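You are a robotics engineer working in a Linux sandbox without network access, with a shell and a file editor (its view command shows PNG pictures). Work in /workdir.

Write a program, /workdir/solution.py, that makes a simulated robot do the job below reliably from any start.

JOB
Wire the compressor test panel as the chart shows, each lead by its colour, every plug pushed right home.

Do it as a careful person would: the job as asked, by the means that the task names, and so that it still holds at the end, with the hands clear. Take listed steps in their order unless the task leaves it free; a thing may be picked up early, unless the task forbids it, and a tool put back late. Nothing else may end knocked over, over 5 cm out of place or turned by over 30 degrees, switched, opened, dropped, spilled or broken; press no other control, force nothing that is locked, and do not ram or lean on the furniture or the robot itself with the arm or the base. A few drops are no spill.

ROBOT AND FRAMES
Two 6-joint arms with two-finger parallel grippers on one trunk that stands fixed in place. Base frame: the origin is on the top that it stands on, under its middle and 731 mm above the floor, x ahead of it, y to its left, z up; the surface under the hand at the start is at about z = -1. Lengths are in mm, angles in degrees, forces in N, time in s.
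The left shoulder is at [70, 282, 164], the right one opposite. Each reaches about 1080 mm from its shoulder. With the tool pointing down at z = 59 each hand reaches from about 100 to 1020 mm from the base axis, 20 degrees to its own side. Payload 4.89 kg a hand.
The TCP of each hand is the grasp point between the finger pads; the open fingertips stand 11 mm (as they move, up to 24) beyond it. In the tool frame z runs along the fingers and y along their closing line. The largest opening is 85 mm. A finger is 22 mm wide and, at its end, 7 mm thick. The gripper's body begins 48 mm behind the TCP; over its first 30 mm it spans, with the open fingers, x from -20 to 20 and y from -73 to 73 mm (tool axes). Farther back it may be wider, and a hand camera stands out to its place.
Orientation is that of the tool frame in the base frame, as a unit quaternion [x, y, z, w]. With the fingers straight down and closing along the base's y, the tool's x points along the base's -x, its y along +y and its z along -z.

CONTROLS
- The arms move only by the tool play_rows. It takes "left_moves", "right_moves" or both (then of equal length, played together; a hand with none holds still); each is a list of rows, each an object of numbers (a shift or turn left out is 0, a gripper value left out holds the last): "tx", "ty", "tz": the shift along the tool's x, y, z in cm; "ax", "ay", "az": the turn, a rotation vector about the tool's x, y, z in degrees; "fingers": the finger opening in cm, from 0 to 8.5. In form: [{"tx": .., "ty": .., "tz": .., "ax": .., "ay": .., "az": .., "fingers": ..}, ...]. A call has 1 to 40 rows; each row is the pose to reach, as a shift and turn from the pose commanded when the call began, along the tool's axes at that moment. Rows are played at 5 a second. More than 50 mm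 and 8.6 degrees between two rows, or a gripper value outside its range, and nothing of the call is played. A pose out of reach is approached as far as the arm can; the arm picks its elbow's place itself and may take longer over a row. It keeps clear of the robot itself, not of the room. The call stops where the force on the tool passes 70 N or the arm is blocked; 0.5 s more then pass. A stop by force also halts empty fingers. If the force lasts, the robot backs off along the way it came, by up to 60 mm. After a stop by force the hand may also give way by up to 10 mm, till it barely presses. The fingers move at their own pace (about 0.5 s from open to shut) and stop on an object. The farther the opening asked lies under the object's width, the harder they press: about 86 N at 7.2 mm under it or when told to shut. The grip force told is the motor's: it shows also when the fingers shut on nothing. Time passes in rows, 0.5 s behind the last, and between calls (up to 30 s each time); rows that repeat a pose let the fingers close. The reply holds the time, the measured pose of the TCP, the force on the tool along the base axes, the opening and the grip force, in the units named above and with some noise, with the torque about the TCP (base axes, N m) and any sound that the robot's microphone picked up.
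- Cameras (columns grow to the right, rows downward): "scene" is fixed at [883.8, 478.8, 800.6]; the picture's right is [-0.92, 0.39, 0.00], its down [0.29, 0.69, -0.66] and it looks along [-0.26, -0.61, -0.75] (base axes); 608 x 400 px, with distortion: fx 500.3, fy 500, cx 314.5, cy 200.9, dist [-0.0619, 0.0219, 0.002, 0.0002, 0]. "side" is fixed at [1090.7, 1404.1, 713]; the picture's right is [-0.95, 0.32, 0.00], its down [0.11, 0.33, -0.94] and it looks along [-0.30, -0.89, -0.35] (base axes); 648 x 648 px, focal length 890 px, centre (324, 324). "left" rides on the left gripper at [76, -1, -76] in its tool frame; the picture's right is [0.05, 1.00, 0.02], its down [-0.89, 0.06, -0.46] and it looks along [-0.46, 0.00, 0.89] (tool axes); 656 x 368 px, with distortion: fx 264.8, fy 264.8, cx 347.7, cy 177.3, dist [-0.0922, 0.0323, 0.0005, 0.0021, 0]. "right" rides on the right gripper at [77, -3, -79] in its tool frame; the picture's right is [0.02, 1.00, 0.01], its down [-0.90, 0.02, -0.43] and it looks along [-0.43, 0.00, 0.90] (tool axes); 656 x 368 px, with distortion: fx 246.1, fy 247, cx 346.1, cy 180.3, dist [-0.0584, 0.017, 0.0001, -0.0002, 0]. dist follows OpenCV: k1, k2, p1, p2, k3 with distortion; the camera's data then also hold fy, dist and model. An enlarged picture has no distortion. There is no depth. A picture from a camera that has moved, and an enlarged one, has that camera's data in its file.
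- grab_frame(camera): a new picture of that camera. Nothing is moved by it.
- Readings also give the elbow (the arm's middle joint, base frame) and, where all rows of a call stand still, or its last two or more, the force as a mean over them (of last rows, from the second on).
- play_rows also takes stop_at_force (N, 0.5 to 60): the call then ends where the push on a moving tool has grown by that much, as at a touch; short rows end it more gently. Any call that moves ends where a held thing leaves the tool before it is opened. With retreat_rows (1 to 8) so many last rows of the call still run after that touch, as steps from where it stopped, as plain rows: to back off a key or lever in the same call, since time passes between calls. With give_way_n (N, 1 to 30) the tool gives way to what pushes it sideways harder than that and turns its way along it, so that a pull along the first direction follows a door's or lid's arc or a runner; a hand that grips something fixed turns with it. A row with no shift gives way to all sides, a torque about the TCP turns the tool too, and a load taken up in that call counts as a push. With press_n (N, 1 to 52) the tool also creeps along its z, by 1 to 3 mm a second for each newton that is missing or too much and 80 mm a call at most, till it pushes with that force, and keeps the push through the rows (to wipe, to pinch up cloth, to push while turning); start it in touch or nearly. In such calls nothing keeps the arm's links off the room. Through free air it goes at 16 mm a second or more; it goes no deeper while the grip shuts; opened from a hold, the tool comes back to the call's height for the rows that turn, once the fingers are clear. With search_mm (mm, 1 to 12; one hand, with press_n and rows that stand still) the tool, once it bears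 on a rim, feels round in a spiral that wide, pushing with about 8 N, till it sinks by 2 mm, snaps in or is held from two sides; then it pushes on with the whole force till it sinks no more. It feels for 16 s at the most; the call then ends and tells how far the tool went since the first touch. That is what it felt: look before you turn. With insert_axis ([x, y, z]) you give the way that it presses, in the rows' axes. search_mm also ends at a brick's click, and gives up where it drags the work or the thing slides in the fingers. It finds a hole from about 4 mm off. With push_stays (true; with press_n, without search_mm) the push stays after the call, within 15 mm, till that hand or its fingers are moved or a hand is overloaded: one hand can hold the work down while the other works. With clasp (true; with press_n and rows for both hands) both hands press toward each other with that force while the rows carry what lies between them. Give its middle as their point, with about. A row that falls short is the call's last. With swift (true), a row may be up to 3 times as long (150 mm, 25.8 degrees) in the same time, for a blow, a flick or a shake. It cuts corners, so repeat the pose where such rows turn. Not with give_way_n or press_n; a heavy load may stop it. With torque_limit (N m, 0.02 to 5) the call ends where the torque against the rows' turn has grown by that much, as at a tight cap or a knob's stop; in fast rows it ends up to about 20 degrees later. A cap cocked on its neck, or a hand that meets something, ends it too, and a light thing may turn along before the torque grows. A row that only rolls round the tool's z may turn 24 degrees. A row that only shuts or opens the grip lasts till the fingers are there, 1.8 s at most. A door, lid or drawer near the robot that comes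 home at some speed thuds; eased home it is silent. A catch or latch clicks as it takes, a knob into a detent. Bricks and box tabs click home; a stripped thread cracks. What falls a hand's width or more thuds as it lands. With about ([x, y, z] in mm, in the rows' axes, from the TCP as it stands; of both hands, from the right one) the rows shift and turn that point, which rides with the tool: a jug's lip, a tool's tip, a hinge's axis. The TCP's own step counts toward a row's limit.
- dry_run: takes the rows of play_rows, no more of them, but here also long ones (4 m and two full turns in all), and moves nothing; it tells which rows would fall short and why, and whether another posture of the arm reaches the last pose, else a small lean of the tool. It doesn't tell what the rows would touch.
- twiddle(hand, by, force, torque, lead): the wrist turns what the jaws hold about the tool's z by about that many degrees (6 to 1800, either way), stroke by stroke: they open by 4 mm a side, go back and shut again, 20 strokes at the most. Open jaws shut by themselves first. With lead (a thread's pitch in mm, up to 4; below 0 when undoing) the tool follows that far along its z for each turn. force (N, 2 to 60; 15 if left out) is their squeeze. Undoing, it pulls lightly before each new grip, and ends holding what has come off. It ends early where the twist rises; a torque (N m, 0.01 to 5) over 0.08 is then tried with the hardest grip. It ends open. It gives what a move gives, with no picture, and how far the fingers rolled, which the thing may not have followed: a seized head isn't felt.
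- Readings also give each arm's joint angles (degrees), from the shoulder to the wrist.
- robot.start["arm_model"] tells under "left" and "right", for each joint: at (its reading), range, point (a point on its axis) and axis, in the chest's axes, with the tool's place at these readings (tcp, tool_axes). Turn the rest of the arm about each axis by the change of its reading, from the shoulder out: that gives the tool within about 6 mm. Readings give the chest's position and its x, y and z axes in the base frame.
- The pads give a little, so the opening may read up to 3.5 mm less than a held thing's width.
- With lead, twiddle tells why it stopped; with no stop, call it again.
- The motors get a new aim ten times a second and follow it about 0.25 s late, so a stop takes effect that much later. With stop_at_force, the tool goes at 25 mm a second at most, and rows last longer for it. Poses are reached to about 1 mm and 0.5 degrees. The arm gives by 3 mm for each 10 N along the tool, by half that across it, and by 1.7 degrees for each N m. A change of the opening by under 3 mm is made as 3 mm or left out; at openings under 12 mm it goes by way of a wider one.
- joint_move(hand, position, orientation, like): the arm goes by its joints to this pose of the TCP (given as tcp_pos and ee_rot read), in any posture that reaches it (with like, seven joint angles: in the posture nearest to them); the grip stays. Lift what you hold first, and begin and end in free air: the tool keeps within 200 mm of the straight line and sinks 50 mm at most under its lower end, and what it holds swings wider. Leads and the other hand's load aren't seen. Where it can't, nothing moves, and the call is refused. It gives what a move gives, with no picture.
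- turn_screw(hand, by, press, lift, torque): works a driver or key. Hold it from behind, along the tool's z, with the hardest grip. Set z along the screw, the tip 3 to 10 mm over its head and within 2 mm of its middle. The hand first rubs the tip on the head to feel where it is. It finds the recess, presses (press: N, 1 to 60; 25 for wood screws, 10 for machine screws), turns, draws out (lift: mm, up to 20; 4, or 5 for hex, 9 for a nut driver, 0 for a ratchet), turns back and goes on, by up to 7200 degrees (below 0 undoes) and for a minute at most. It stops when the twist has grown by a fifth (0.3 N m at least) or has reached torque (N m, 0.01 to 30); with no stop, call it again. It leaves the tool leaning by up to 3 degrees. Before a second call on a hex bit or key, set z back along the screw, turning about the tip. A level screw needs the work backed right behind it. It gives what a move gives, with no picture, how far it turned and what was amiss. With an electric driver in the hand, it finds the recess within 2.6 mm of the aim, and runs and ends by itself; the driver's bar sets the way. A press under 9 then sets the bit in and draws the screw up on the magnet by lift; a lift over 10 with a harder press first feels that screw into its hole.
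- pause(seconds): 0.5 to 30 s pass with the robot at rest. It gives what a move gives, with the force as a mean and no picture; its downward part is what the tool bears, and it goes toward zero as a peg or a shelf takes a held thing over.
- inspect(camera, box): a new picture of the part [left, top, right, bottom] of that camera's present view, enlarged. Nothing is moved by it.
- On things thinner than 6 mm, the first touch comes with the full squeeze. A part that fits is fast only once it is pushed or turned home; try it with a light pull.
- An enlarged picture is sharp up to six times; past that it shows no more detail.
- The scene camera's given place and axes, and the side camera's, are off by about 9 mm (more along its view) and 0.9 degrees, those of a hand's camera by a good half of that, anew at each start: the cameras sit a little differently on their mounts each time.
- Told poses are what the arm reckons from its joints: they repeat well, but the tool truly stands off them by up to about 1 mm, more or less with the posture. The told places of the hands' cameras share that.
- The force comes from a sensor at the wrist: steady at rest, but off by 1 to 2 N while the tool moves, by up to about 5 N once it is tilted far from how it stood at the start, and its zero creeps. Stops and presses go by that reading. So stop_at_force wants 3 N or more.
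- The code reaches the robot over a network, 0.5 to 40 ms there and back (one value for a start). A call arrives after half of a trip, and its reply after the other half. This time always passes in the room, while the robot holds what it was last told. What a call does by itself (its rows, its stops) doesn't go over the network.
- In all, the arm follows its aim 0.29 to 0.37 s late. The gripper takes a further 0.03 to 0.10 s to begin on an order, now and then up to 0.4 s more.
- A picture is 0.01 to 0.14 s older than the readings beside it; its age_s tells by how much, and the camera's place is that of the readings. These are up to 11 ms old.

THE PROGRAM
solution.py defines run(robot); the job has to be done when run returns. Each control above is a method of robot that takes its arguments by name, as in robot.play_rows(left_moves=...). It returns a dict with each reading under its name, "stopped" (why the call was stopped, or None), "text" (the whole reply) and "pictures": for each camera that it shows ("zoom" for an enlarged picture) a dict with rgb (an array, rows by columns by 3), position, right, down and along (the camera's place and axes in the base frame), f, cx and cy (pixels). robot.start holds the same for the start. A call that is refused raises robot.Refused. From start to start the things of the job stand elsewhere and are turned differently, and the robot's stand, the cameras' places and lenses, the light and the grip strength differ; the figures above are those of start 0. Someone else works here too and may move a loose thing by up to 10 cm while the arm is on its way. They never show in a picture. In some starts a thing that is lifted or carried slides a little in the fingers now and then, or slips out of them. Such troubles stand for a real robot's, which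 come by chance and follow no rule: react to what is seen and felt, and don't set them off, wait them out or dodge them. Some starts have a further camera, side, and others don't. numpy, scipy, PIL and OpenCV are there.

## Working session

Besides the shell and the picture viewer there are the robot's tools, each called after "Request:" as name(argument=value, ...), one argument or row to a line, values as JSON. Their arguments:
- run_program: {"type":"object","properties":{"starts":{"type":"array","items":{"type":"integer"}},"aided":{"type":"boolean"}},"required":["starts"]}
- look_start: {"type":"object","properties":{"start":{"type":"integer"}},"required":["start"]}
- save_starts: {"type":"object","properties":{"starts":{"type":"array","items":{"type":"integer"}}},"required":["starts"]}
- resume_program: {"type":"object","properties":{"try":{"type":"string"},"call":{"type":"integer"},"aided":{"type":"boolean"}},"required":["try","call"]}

Start 0 reads:
time: 0.0
left_tcp_pos: [632.8, 326.7, 328.8]
left_ee_rot: [0.0, 1.0, 0.0, 0.0]
left_ft_force: [0.0, 0.0, 0.0]
left_moment: [0.0, 0.0, 0.0]
left_gripper_width: 85.2
left_gripper_force: 0.1
left_joint angles: [-4.1, 9.9, 0.0, 81.9, 91.8, 90.0, -4.1]
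left_elbow: [133.2, 418.0, 583.1]
right_tcp_pos: [660.0, -279.0, 296.9]
right_ee_rot: [0.0, 1.0, 0.0, 0.0]
right_ft_force: [0.0, 0.0, 0.0]
right_moment: [0.0, 0.0, 0.0]
right_gripper_width: 85.2
right_gripper_force: 0.1
right_joint angles: [0.7, 15.1, 0.0, 80.0, 95.2, 90.0, 0.7]
right_elbow: [171.0, -412.0, 574.0]
chest position: [0.1, 0.0, 164.0]
chest axes: [[1.0, 0.0, 0.0], [0.0, 1.0, 0.0], [0.0, 0.0, 1.0]]
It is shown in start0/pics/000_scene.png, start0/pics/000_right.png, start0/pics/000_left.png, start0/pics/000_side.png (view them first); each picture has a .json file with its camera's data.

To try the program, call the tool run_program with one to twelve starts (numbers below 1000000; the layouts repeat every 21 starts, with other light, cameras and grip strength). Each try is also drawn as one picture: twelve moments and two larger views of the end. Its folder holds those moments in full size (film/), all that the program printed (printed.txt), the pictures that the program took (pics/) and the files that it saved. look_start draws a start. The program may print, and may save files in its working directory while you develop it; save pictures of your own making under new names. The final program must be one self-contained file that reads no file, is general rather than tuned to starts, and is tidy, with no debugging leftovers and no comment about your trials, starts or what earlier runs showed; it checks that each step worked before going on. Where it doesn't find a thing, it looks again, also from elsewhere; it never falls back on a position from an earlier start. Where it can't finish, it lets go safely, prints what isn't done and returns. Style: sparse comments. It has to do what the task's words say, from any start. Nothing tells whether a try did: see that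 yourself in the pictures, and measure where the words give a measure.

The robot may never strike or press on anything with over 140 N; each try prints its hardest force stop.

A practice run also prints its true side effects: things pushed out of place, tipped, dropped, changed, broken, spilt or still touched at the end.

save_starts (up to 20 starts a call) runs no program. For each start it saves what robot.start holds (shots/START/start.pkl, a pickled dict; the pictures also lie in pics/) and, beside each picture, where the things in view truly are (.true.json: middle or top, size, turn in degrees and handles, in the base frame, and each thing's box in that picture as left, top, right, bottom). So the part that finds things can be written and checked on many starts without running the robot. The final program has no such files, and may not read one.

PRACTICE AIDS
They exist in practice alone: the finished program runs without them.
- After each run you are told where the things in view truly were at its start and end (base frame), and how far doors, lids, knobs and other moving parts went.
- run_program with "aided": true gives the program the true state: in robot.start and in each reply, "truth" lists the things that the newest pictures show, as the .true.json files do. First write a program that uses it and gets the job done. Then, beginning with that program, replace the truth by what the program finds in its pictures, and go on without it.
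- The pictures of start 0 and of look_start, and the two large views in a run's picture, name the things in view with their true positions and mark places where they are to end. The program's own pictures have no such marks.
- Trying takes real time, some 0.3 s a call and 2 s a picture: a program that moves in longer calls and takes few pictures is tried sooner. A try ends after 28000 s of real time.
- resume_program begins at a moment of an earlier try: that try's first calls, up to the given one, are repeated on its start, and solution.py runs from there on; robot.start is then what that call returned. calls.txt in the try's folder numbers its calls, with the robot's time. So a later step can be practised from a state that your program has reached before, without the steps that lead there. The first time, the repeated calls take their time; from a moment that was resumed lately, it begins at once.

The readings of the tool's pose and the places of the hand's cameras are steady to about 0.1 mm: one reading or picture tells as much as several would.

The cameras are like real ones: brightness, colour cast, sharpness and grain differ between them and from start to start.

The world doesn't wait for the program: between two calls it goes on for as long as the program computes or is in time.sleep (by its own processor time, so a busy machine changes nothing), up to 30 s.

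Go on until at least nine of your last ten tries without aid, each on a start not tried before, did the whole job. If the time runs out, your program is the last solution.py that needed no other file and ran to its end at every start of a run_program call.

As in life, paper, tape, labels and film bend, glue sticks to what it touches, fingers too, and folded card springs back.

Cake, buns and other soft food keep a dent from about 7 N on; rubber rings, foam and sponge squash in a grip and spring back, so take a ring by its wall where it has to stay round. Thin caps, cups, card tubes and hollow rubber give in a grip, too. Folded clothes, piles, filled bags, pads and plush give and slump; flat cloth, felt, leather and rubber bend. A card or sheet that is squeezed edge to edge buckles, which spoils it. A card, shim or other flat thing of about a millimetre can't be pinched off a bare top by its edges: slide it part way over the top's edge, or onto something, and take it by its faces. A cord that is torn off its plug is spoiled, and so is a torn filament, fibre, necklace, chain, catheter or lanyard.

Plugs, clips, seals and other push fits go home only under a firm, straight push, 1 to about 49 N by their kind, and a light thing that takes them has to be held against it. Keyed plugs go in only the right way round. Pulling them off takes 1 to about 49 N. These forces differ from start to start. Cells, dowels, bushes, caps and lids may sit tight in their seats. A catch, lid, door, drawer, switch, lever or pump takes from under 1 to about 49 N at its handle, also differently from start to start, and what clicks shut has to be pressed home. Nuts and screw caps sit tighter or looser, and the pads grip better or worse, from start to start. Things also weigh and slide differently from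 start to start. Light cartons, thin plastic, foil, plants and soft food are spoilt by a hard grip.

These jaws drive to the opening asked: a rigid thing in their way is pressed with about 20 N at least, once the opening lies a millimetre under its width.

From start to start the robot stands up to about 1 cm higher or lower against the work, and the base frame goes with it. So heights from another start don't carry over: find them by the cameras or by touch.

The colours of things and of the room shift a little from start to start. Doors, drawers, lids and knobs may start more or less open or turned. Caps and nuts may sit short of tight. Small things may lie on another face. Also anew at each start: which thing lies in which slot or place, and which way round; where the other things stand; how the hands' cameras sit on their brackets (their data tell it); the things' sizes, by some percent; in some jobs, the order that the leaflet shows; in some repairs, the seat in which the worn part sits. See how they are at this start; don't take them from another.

```bash
cd /workdir; ls -laR . | head -50; cat start0/pics/*.json; nproc; python3 -V
```

```text
.:
total 16
drwxr-xr-x  4 agent agent 4096 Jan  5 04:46 .
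drwxr-xr-x 22 root  root  4096 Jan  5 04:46 ..
drwxr-xr-x  2 agent agent 4096 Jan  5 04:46 pics
drwxr-xr-x  3 agent agent 4096 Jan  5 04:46 start0

./pics:
total 8
drwxr-xr-x 2 agent agent 4096 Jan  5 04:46 .
drwxr-xr-x 4 agent agent 4096 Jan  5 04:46 ..

./start0:
total 12
drwxr-xr-x 3 agent agent 4096 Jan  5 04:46 .
drwxr-xr-x 4 agent agent 4096 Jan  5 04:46 ..
drwxr-xr-x 2 agent agent 4096 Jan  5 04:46 pics

./start0/pics:
total 1700
drwxr-xr-x 2 agent agent   4096 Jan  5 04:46 .
drwxr-xr-x 3 agent agent   4096 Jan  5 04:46 ..
-rw-r--r-- 1 agent agent    274 Jan  1  1970 000_left.json
-rw-r--r-- 1 agent agent 347170 Jan  1  1970 000_left.png
-rw-r--r-- 1 agent agent    276 Jan  1  1970 000_right.json
-rw-r--r-- 1 agent agent 389775 Jan  1  1970 000_right.png
-rw-r--r-- 1 agent agent    271 Jan  1  1970 000_scene.json
-rw-r--r-- 1 agent agent 367430 Jan  1  1970 000_scene.png
-rw-r--r-- 1 agent agent    195 Jan  1  1970 000_side.json
-rw-r--r-- 1 agent agent 603043 Jan  1  1970 000_side.png
{"position": [556.7, 325.6, 406.0], "right": [-0.0515, 0.9984, -0.0213], "down": [0.8862, 0.0556, 0.4602], "along": [0.4606, 0.0048, -0.8876], "f": 264.8, "cx": 347.7, "cy": 177.3, "fy": 264.8, "dist": [-0.0922, 0.0323, 0.0005, 0.0021, 0], "model": "radial", "age_s": 0.103}{"position": [583.2, -281.4, 375.9], "right": [-0.0211, 0.9997, -0.0134], "down": [0.9004, 0.0248, 0.4344], "along": [0.4346, -0.0029, -0.9006], "f": 246.1, "cx": 346.1, "cy": 180.3, "fy": 247.0, "dist": [-0.0584, 0.017, 0.0001, -0.0002, 0], "model": "radial", "age_s": 0.083}{"position": [883.8, 478.8, 800.6], "right": [-0.9196, 0.3928, 0.0], "down": [0.2949, 0.6905, -0.6605], "along": [-0.2594, -0.6074, -0.7508], "f": 500.3, "cx": 314.5, "cy": 200.9, "fy": 500.0, "dist": [-0.0619, 0.0219, 0.002, 0.0002, 0], "model":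 "radial", "age_s": 0.09}{"position": [1090.7, 1404.1, 713.0], "right": [-0.9481, 0.3179, 0.0], "down": [0.1114, 0.3323, -0.9366], "along": [-0.2977, -0.888, -0.3505], "f": 890.2, "cx": 324.0, "cy": 324.0, "age_s": 0.09}2
Python 3.13.15
```

View /workdir/start0/pics/000_scene.png

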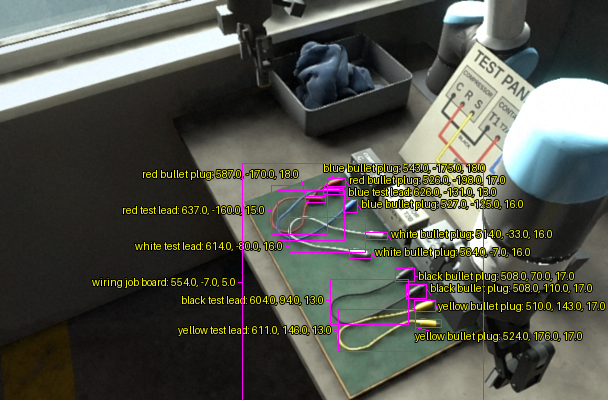

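View /workdir/start0/pics/000_right.png

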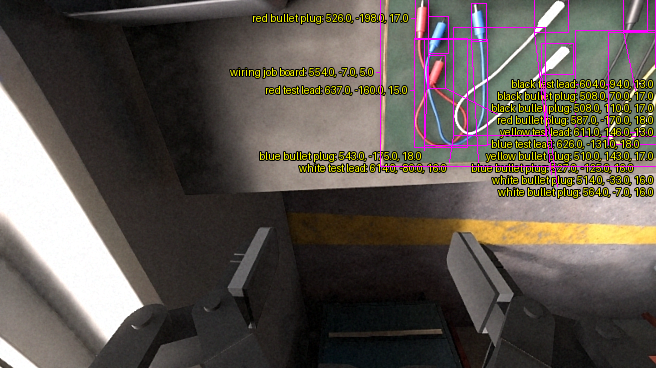

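View /workdir/start0/pics/000_left.png

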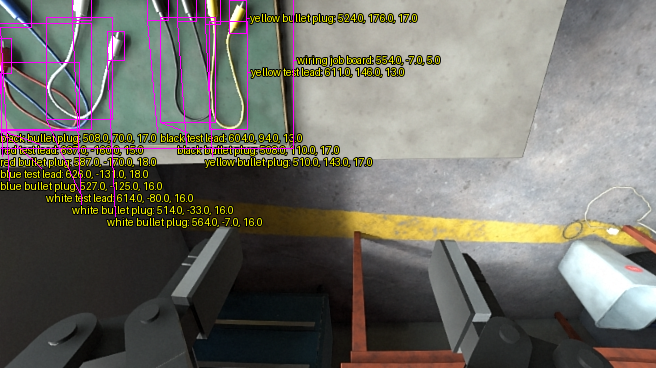

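View /workdir/start0/pics/000_side.png

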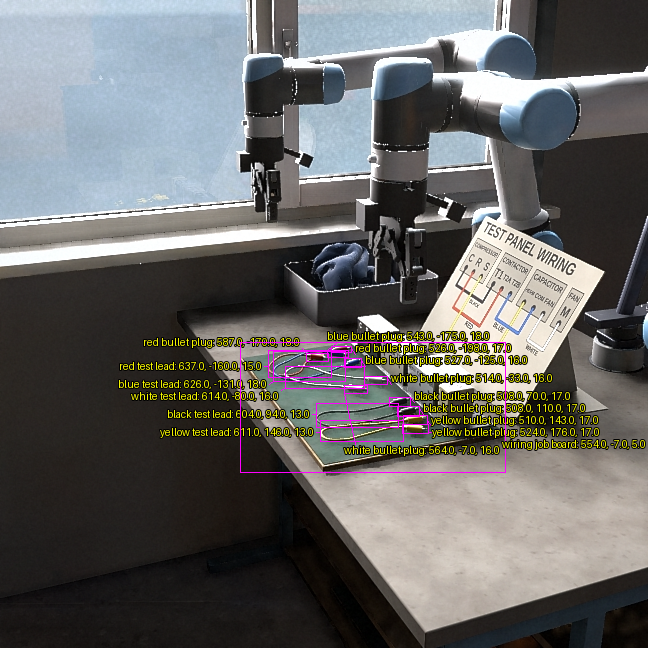

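Request:
save_starts(
  starts=[0,1,2,3,4,5,6,7,8,9,10,11,12,13,14,15,16,17,18,19],
)

```text
shots/0: start.pkl, pics/000_scene.true.json, pics/000_right.true.json, pics/000_left.true.json, pics/000_side.true.json
shots/1: start.pkl, pics/000_scene.true.json, pics/000_right.true.json, pics/000_left.true.json, pics/000_side.true.json
shots/2: start.pkl, pics/000_scene.true.json, pics/000_right.true.json, pics/000_left.true.json, pics/000_side.true.json
shots/3: start.pkl, pics/000_scene.true.json, pics/000_right.true.json, pics/000_left.true.json, pics/000_side.true.json
shots/4: start.pkl, pics/000_scene.true.json, pics/000_right.true.json, pics/000_left.true.json, pics/000_side.true.json
shots/5: start.pkl, pics/000_scene.true.json, pics/000_right.true.json, pics/000_left.true.json, pics/000_side.true.json
shots/6: start.pkl, pics/000_scene.true.json, pics/000_right.true.json, pics/000_left.true.json, pics/000_side.true.json
shots/7: start.pkl, pics/000_scene.true.json, pics/000_right.true.json, pics/000_left.true.json, pics/000_side.true.json
shots/8: start.pkl, pics/000_scene.true.json, pics/000_right.true.json, pics/000_left.true.json, pics/000_side.true.json
shots/9: start.pkl, pics/000_scene.true.json, pics/000_right.true.json, pics/000_left.true.json, pics/000_side.true.json
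shots/10: start.pkl, pics/000_scene.true.json, pics/000_right.true.json, pics/000_left.true.json, pics/000_side.true.json
shots/11: start.pkl, pics/000_scene.true.json, pics/000_right.true.json, pics/000_left.true.json, pics/000_side.true.json
shots/12: start.pkl, pics/000_scene.true.json, pics/000_right.true.json, pics/000_left.true.json, pics/000_side.true.json
shots/13: start.pkl, pics/000_scene.true.json, pics/000_right.true.json, pics/000_left.true.json, pics/000_side.true.json
shots/14: start.pkl, pics/000_scene.true.json, pics/000_right.true.json, pics/000_left.true.json, pics/000_side.true.json
shots/15: start.pkl, pics/000_scene.true.json, pics/000_right.true.json, pics/000_left.true.json, pics/000_side.true.json
shots/16: start.pkl, pics/000_scene.true.json, pics/000_right.true.json, pics/000_left.true.json, pics/000_side.true.json
shots/17: start.pkl, pics/000_scene.true.json, pics/000_right.true.json, pics/000_left.true.json, pics/000_side.true.json
shots/18: start.pkl, pics/000_scene.true.json, pics/000_right.true.json, pics/000_left.true.json, pics/000_side.true.json
shots/19: start.pkl, pics/000_scene.true.json, pics/000_right.true.json, pics/000_left.true.json, pics/000_side.true.json
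```

```bash
cd /workdir; ls shots/0 shots/0/pics; cat shots/0/pics/000_scene.true.json; echo; python3 -c "
import pickle
s=pickle.load(open('shots/0/start.pkl','rb'))
for k,v in s.items():
    if k=='pictures':
        for c,p in v.items(): print(c,{a:(b if a!='rgb' else b.shape) for a,b in p.items()})
    else: print(k,v)
"; pip list 2>/dev/null; free -g
```

```text
shots/0:
pics
start.pkl

shots/0/pics:
000_left.json
000_left.png
000_left.true.json
000_right.json
000_right.png
000_right.true.json
000_scene.json
000_scene.png
000_scene.true.json
000_side.json
000_side.png
000_side.true.json
{"time_s": 0.0, "things": [{"name": "black test lead", "centre": [604.0, 94.0, 13.0], "corners": [[660.0, 112.0, 12.0], [528.0, 113.0, 16.0], [528.0, 73.0, 16.0], [659.0, 68.0, 12.0]], "top_z": 16.0, "box": [330, 279, 408, 324]}, {"name": "black bullet plug", "centre": [508.0, 70.0, 17.0], "size": [12.0, 12.0, 44.0], "yaw": 101.0, "tilt": 90, "foot_top_z": [10.0, 23.0], "box": [395, 268, 414, 281]}, {"name": "black bullet plug", "centre": [508.0, 110.0, 17.0], "size": [12.0, 12.0, 44.0], "yaw": 100.0, "tilt": 90, "foot_top_z": [10.0, 23.0], "box": [406, 284, 426, 298]}, {"name": "red test lead", "centre": [637.0, -160.0, 15.0], "corners": [[693.0, -147.0, 13.0], [662.0, -111.0, 12.0], [546.0, -197.0, 16.0], [546.0, -197.0, 16.0]], "top_z": 23.0, "box": [271, 185, 327, 234]}, {"name": "red bullet plug", "centre": [587.0, -170.0, 18.0], "size": [12.0, 12.0, 44.0], "yaw": 67.0, "tilt": 82, "foot_top_z": [8.0, 29.0], "box": [305, 196, 325, 202]}, {"name": "red bullet plug", "centre": [526.0, -198.0, 17.0], "size": [12.0, 12.0, 44.0], "yaw": 92.0, "tilt": 90, "foot_top_z": [10.0, 23.0], "box": [327, 178, 345, 186]}, {"name": "yellow test lead", "centre": [611.0, 146.0, 13.0], "corners":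 [[674.0, 158.0, 12.0], [541.0, 165.0, 16.0], [530.0, 143.0, 16.0], [671.0, 126.0, 12.0]], "top_z": 16.0, "box": [338, 309, 415, 351]}, {"name": "yellow bullet plug", "centre": [510.0, 143.0, 17.0], "size": [12.0, 12.0, 44.0], "yaw": 88.0, "tilt": 90, "foot_top_z": [10.0, 23.0], "box": [414, 300, 435, 311]}, {"name": "yellow bullet plug", "centre": [524.0, 176.0, 17.0], "size": [12.0, 12.0, 44.0], "yaw": 58.0, "tilt": 90, "foot_top_z": [10.0, 23.0], "box": [415, 319, 441, 327]}, {"name": "blue test lead", "centre": [626.0, -131.0, 18.0], "corners": [[688.0, -132.0, 17.0], [669.0, -93.0, 12.0], [545.0, -117.0, 16.0], [562.0, -181.0, 21.0]], "top_z": 25.0, "box": [277, 190, 344, 240]}, {"name": "blue bullet plug", "centre": [543.0, -175.0, 18.0], "size": [12.0, 12.0, 44.0], "yaw": 71.0, "tilt": 82, "foot_top_z": [9.0, 27.0], "box": [323, 188, 343, 194]}, {"name": "blue bullet plug", "centre": [527.0, -125.0, 16.0], "size": [12.0, 12.0, 44.0], "yaw": 113.0, "tilt": 90, "foot_top_z": [10.0, 23.0], "box": [343, 199, 357, 212]}, {"name": "white test lead", "centre": [614.0, -80.0, 16.0], "corners": [[672.0, -105.0, 17.0], [580.0, -18.0, 16.0], [531.0, -44.0, 16.0], [645.0, -132.0, 19.0]], "top_z": 19.0, "box": [289, 217, 365, 252]}, {"name": "white bullet plug", "centre": [514.0, -33.0, 16.0], "size": [12.0, 12.0, 44.0], "yaw": 57.0, "tilt": 90, "foot_top_z": [10.0, 23.0], "box": [365, 232, 387, 239]}, {"name": "white bullet plug", "centre": [564.0, -7.0, 16.0], "size": [12.0, 12.0, 44.0], "yaw": 53.0, "tilt": 90, "foot_top_z": [10.0, 23.0], "box": [349, 249, 371, 258]}, {"name": "wiring job board", "centre": [554.0, -7.0, 5.0], "size": [470.0, 330.0, 12.0], "yaw": 93.0, "tilt": 0, "foot_top_z": [-1.0, 11.0], "box": [242, 163, 483, 401]}]}
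stopped None
text time: 0.0
left_tcp_pos: [632.8, 326.7, 328.8]
left_ee_rot: [0.0, 1.0, 0.0, 0.0]
left_ft_force: [0.0, 0.0, 0.0]
left_moment: [0.0, 0.0, 0.0]
left_gripper_width: 85.2
left_gripper_force: 0.1
left_joint angles: [-4.1, 9.9, 0.0, 81.9, 91.8, 90.0, -4.1]
left_elbow: [133.2, 418.0, 583.1]
right_tcp_pos: [660.0, -279.0, 296.9]
right_ee_rot: [0.0, 1.0, 0.0, 0.0]
right_ft_force: [0.0, 0.0, 0.0]
right_moment: [0.0, 0.0, 0.0]
right_gripper_width: 85.2
right_gripper_force: 0.1
right_joint angles: [0.7, 15.1, 0.0, 80.0, 95.2, 90.0, 0.7]
right_elbow: [171.0, -412.0, 574.0]
chest position: [0.1, 0.0, 164.0]
chest axes: [[1.0, 0.0, 0.0], [0.0, 1.0, 0.0], [0.0, 0.0, 1.0]]
time 0.0
left_tcp_pos [632.8, 326.7, 328.8]
left_ee_rot [0.0, 1.0, 0.0, 0.0]
left_ft_force [0.0, 0.0, 0.0]
left_moment [0.0, 0.0, 0.0]
left_gripper_width 85.2
left_gripper_force 0.1
left_joint angles [-4.1, 9.9, 0.0, 81.9, 91.8, 90.0, -4.1]
left_elbow [133.2, 418.0, 583.1]
right_tcp_pos [660.0, -279.0, 296.9]
right_ee_rot [0.0, 1.0, 0.0, 0.0]
right_ft_force [0.0, 0.0, 0.0]
right_moment [0.0, 0.0, 0.0]
right_gripper_width 85.2
right_gripper_force 0.1
right_joint angles [0.7, 15.1, 0.0, 80.0, 95.2, 90.0, 0.7]
right_elbow [171.0, -412.0, 574.0]
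chest position [0.1, 0.0, 164.0]
chest axes [[1.0, 0.0, 0.0], [0.0, 1.0, 0.0], [0.0, 0.0, 1.0]]
scene {'position': array([883.8, 478.8, 800.6]), 'right': array([-0.9196,  0.3928,  0.    ]), 'down': array([ 0.2949,  0.6905, -0.6605]), 'along': array([-0.2594, -0.6074, -0.7508]), 'f': 500.3, 'cx': 314.5, 'cy': 200.9, 'fy': 500.0, 'dist': array([-0.0619,  0.0219,  0.002 ,  0.0002,  0.    ]), 'model': 'radial', 'age_s': 0.09, 'rgb': (400, 608, 3)}
right {'position': array([ 583.2, -281.4,  375.9]), 'right': array([-0.0211,  0.9997, -0.0134]), 'down': array([0.9004, 0.0248, 0.4344]), 'along': array([ 0.4346, -0.0029, -0.9006]), 'f': 246.1, 'cx': 346.1, 'cy': 180.3, 'fy': 247.0, 'dist': array([-0.0584,  0.017 ,  0.0001, -0.0002,  0.    ]), 'model': 'radial', 'age_s': 0.083, 'rgb': (368, 656, 3)}
left {'position': array([556.7, 325.6, 406. ]), 'right': array([-0.0515,  0.9984, -0.0213]), 'down': array([0.8862, 0.0556, 0.4602]), 'along': array([ 0.4606,  0.0048, -0.8876]), 'f': 264.8, 'cx': 347.7, 'cy': 177.3, 'fy': 264.8, 'dist': array([-0.0922,  0.0323,  0.0005,  0.0021,  0.    ]), 'model': 'radial', 'age_s': 0.103, 'rgb': (368, 656, 3)}
side {'position': array([1090.7, 1404.1,  713. ]), 'right': array([-0.9481,  0.3179,  0.    ]), 'down': array([ 0.1114,  0.3323, -0.9366]), 'along': array([-0.2977, -0.888 , -0.3505]), 'f': 890.2, 'cx': 324.0, 'cy': 324.0, 'age_s': 0.09, 'rgb': (648, 648, 3)}
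arm_model {'left': {'at': [-4.1, 9.86, 0.0, 81.89, 91.77, 89.99, -4.11], 'range': [[-170.0, 170.0], [-95.0, 112.0], [0.0, 0.0], [2.0, 164.0], [-66.0, 273.0], [-170.0, 170.0], [-175.0, 175.0]], 'point': [[60.0, 420.0, 0.0], [69.9, 282.4, 0.0], [69.9, 282.4, 0.0], [133.1, 418.2, 418.8], [523.9, 446.3, 406.8], [533.0, 319.6, 406.8], [632.8, 326.7, 306.8]], 'axis': [[0.0, 0.0, -1.0], [-0.0715, 0.9974, 0.0], [0.0, 0.0, 0.0], [-0.0715, 0.9974, 0.0], [0.0715, -0.9974, 0.0], [0.9974, 0.0715, 0.0003], [-0.0003, 0.0001, 1.0]], 'slides': [False, False, False, False, False, False, False], 'tcp': [632.8, 326.7, 164.8], 'tool_axes': [[-1.0, 0.0001, -0.0003], [0.0001, 1.0, -0.0001], [0.0003, -0.0001, -1.0]]}, 'right': {'at': [0.66, 15.14, 0.0, 80.02, 95.17, 89.98, 0.67], 'range': [[-170.0, 170.0], [-95.0, 112.0], [0.0, 0.0], [2.0, 164.0], [-66.0, 273.0], [-170.0, 170.0], [-175.0, 175.0]], 'point': [[60.0, -420.0, 0.0], [58.4, -282.0, 0.0], [58.4, -282.0, 0.0], [170.9, -411.7, 410.3], [561.3, -407.2, 375.0], [559.9, -280.2, 375.0], [659.9, -279.0, 275.0]], 'axis': [[0.0, 0.0, 1.0], [-0.0115, 0.9999, 0.0], [0.0, 0.0, 0.0], [-0.0115, 0.9999, 0.0], [0.0115, -0.9999, 0.0], [-0.9999, -0.0115, -0.0001], [0.0001, 0.0004, -1.0]], 'slides': [False, False, False, False, False, False, False], 'tcp': [659.9, -279.0, 133.0], 'tool_axes': [[-1.0, 0.0001, -0.0001], [0.0001, 1.0, 0.0004], [0.0001, 0.0004, -1.0]]}}
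               total        used        free      shared  buff/cache   available
Mem:               3           0           3           0           0           3
Swap:              0           0           0
```

```bash
cd /workdir; mkdir -p tmp; python3 -c "
import cv2,numpy as np
for j in range(2):
  ims=[cv2.imread(f'shots/{i}/pics/000_scene.png') for i in range(j*9,j*9+9)]
  print([i.shape for i in ims])
  cv2.imwrite(f'tmp/m{j}.png',np.vstack([np.hstack(ims[r*3:r*3+3]) for r in range(3)]))
"
```

```text
[(400, 608, 3), (400, 608, 3), (400, 608, 3), (400, 608, 3), (400, 608, 3), (400, 608, 3), (400, 608, 3), (400, 608, 3), (400, 608, 3)]
[(400, 608, 3), (400, 608, 3), (400, 608, 3), (400, 608, 3), (400, 608, 3), (400, 608, 3), (400, 608, 3), (400, 608, 3), (400, 608, 3)]
```

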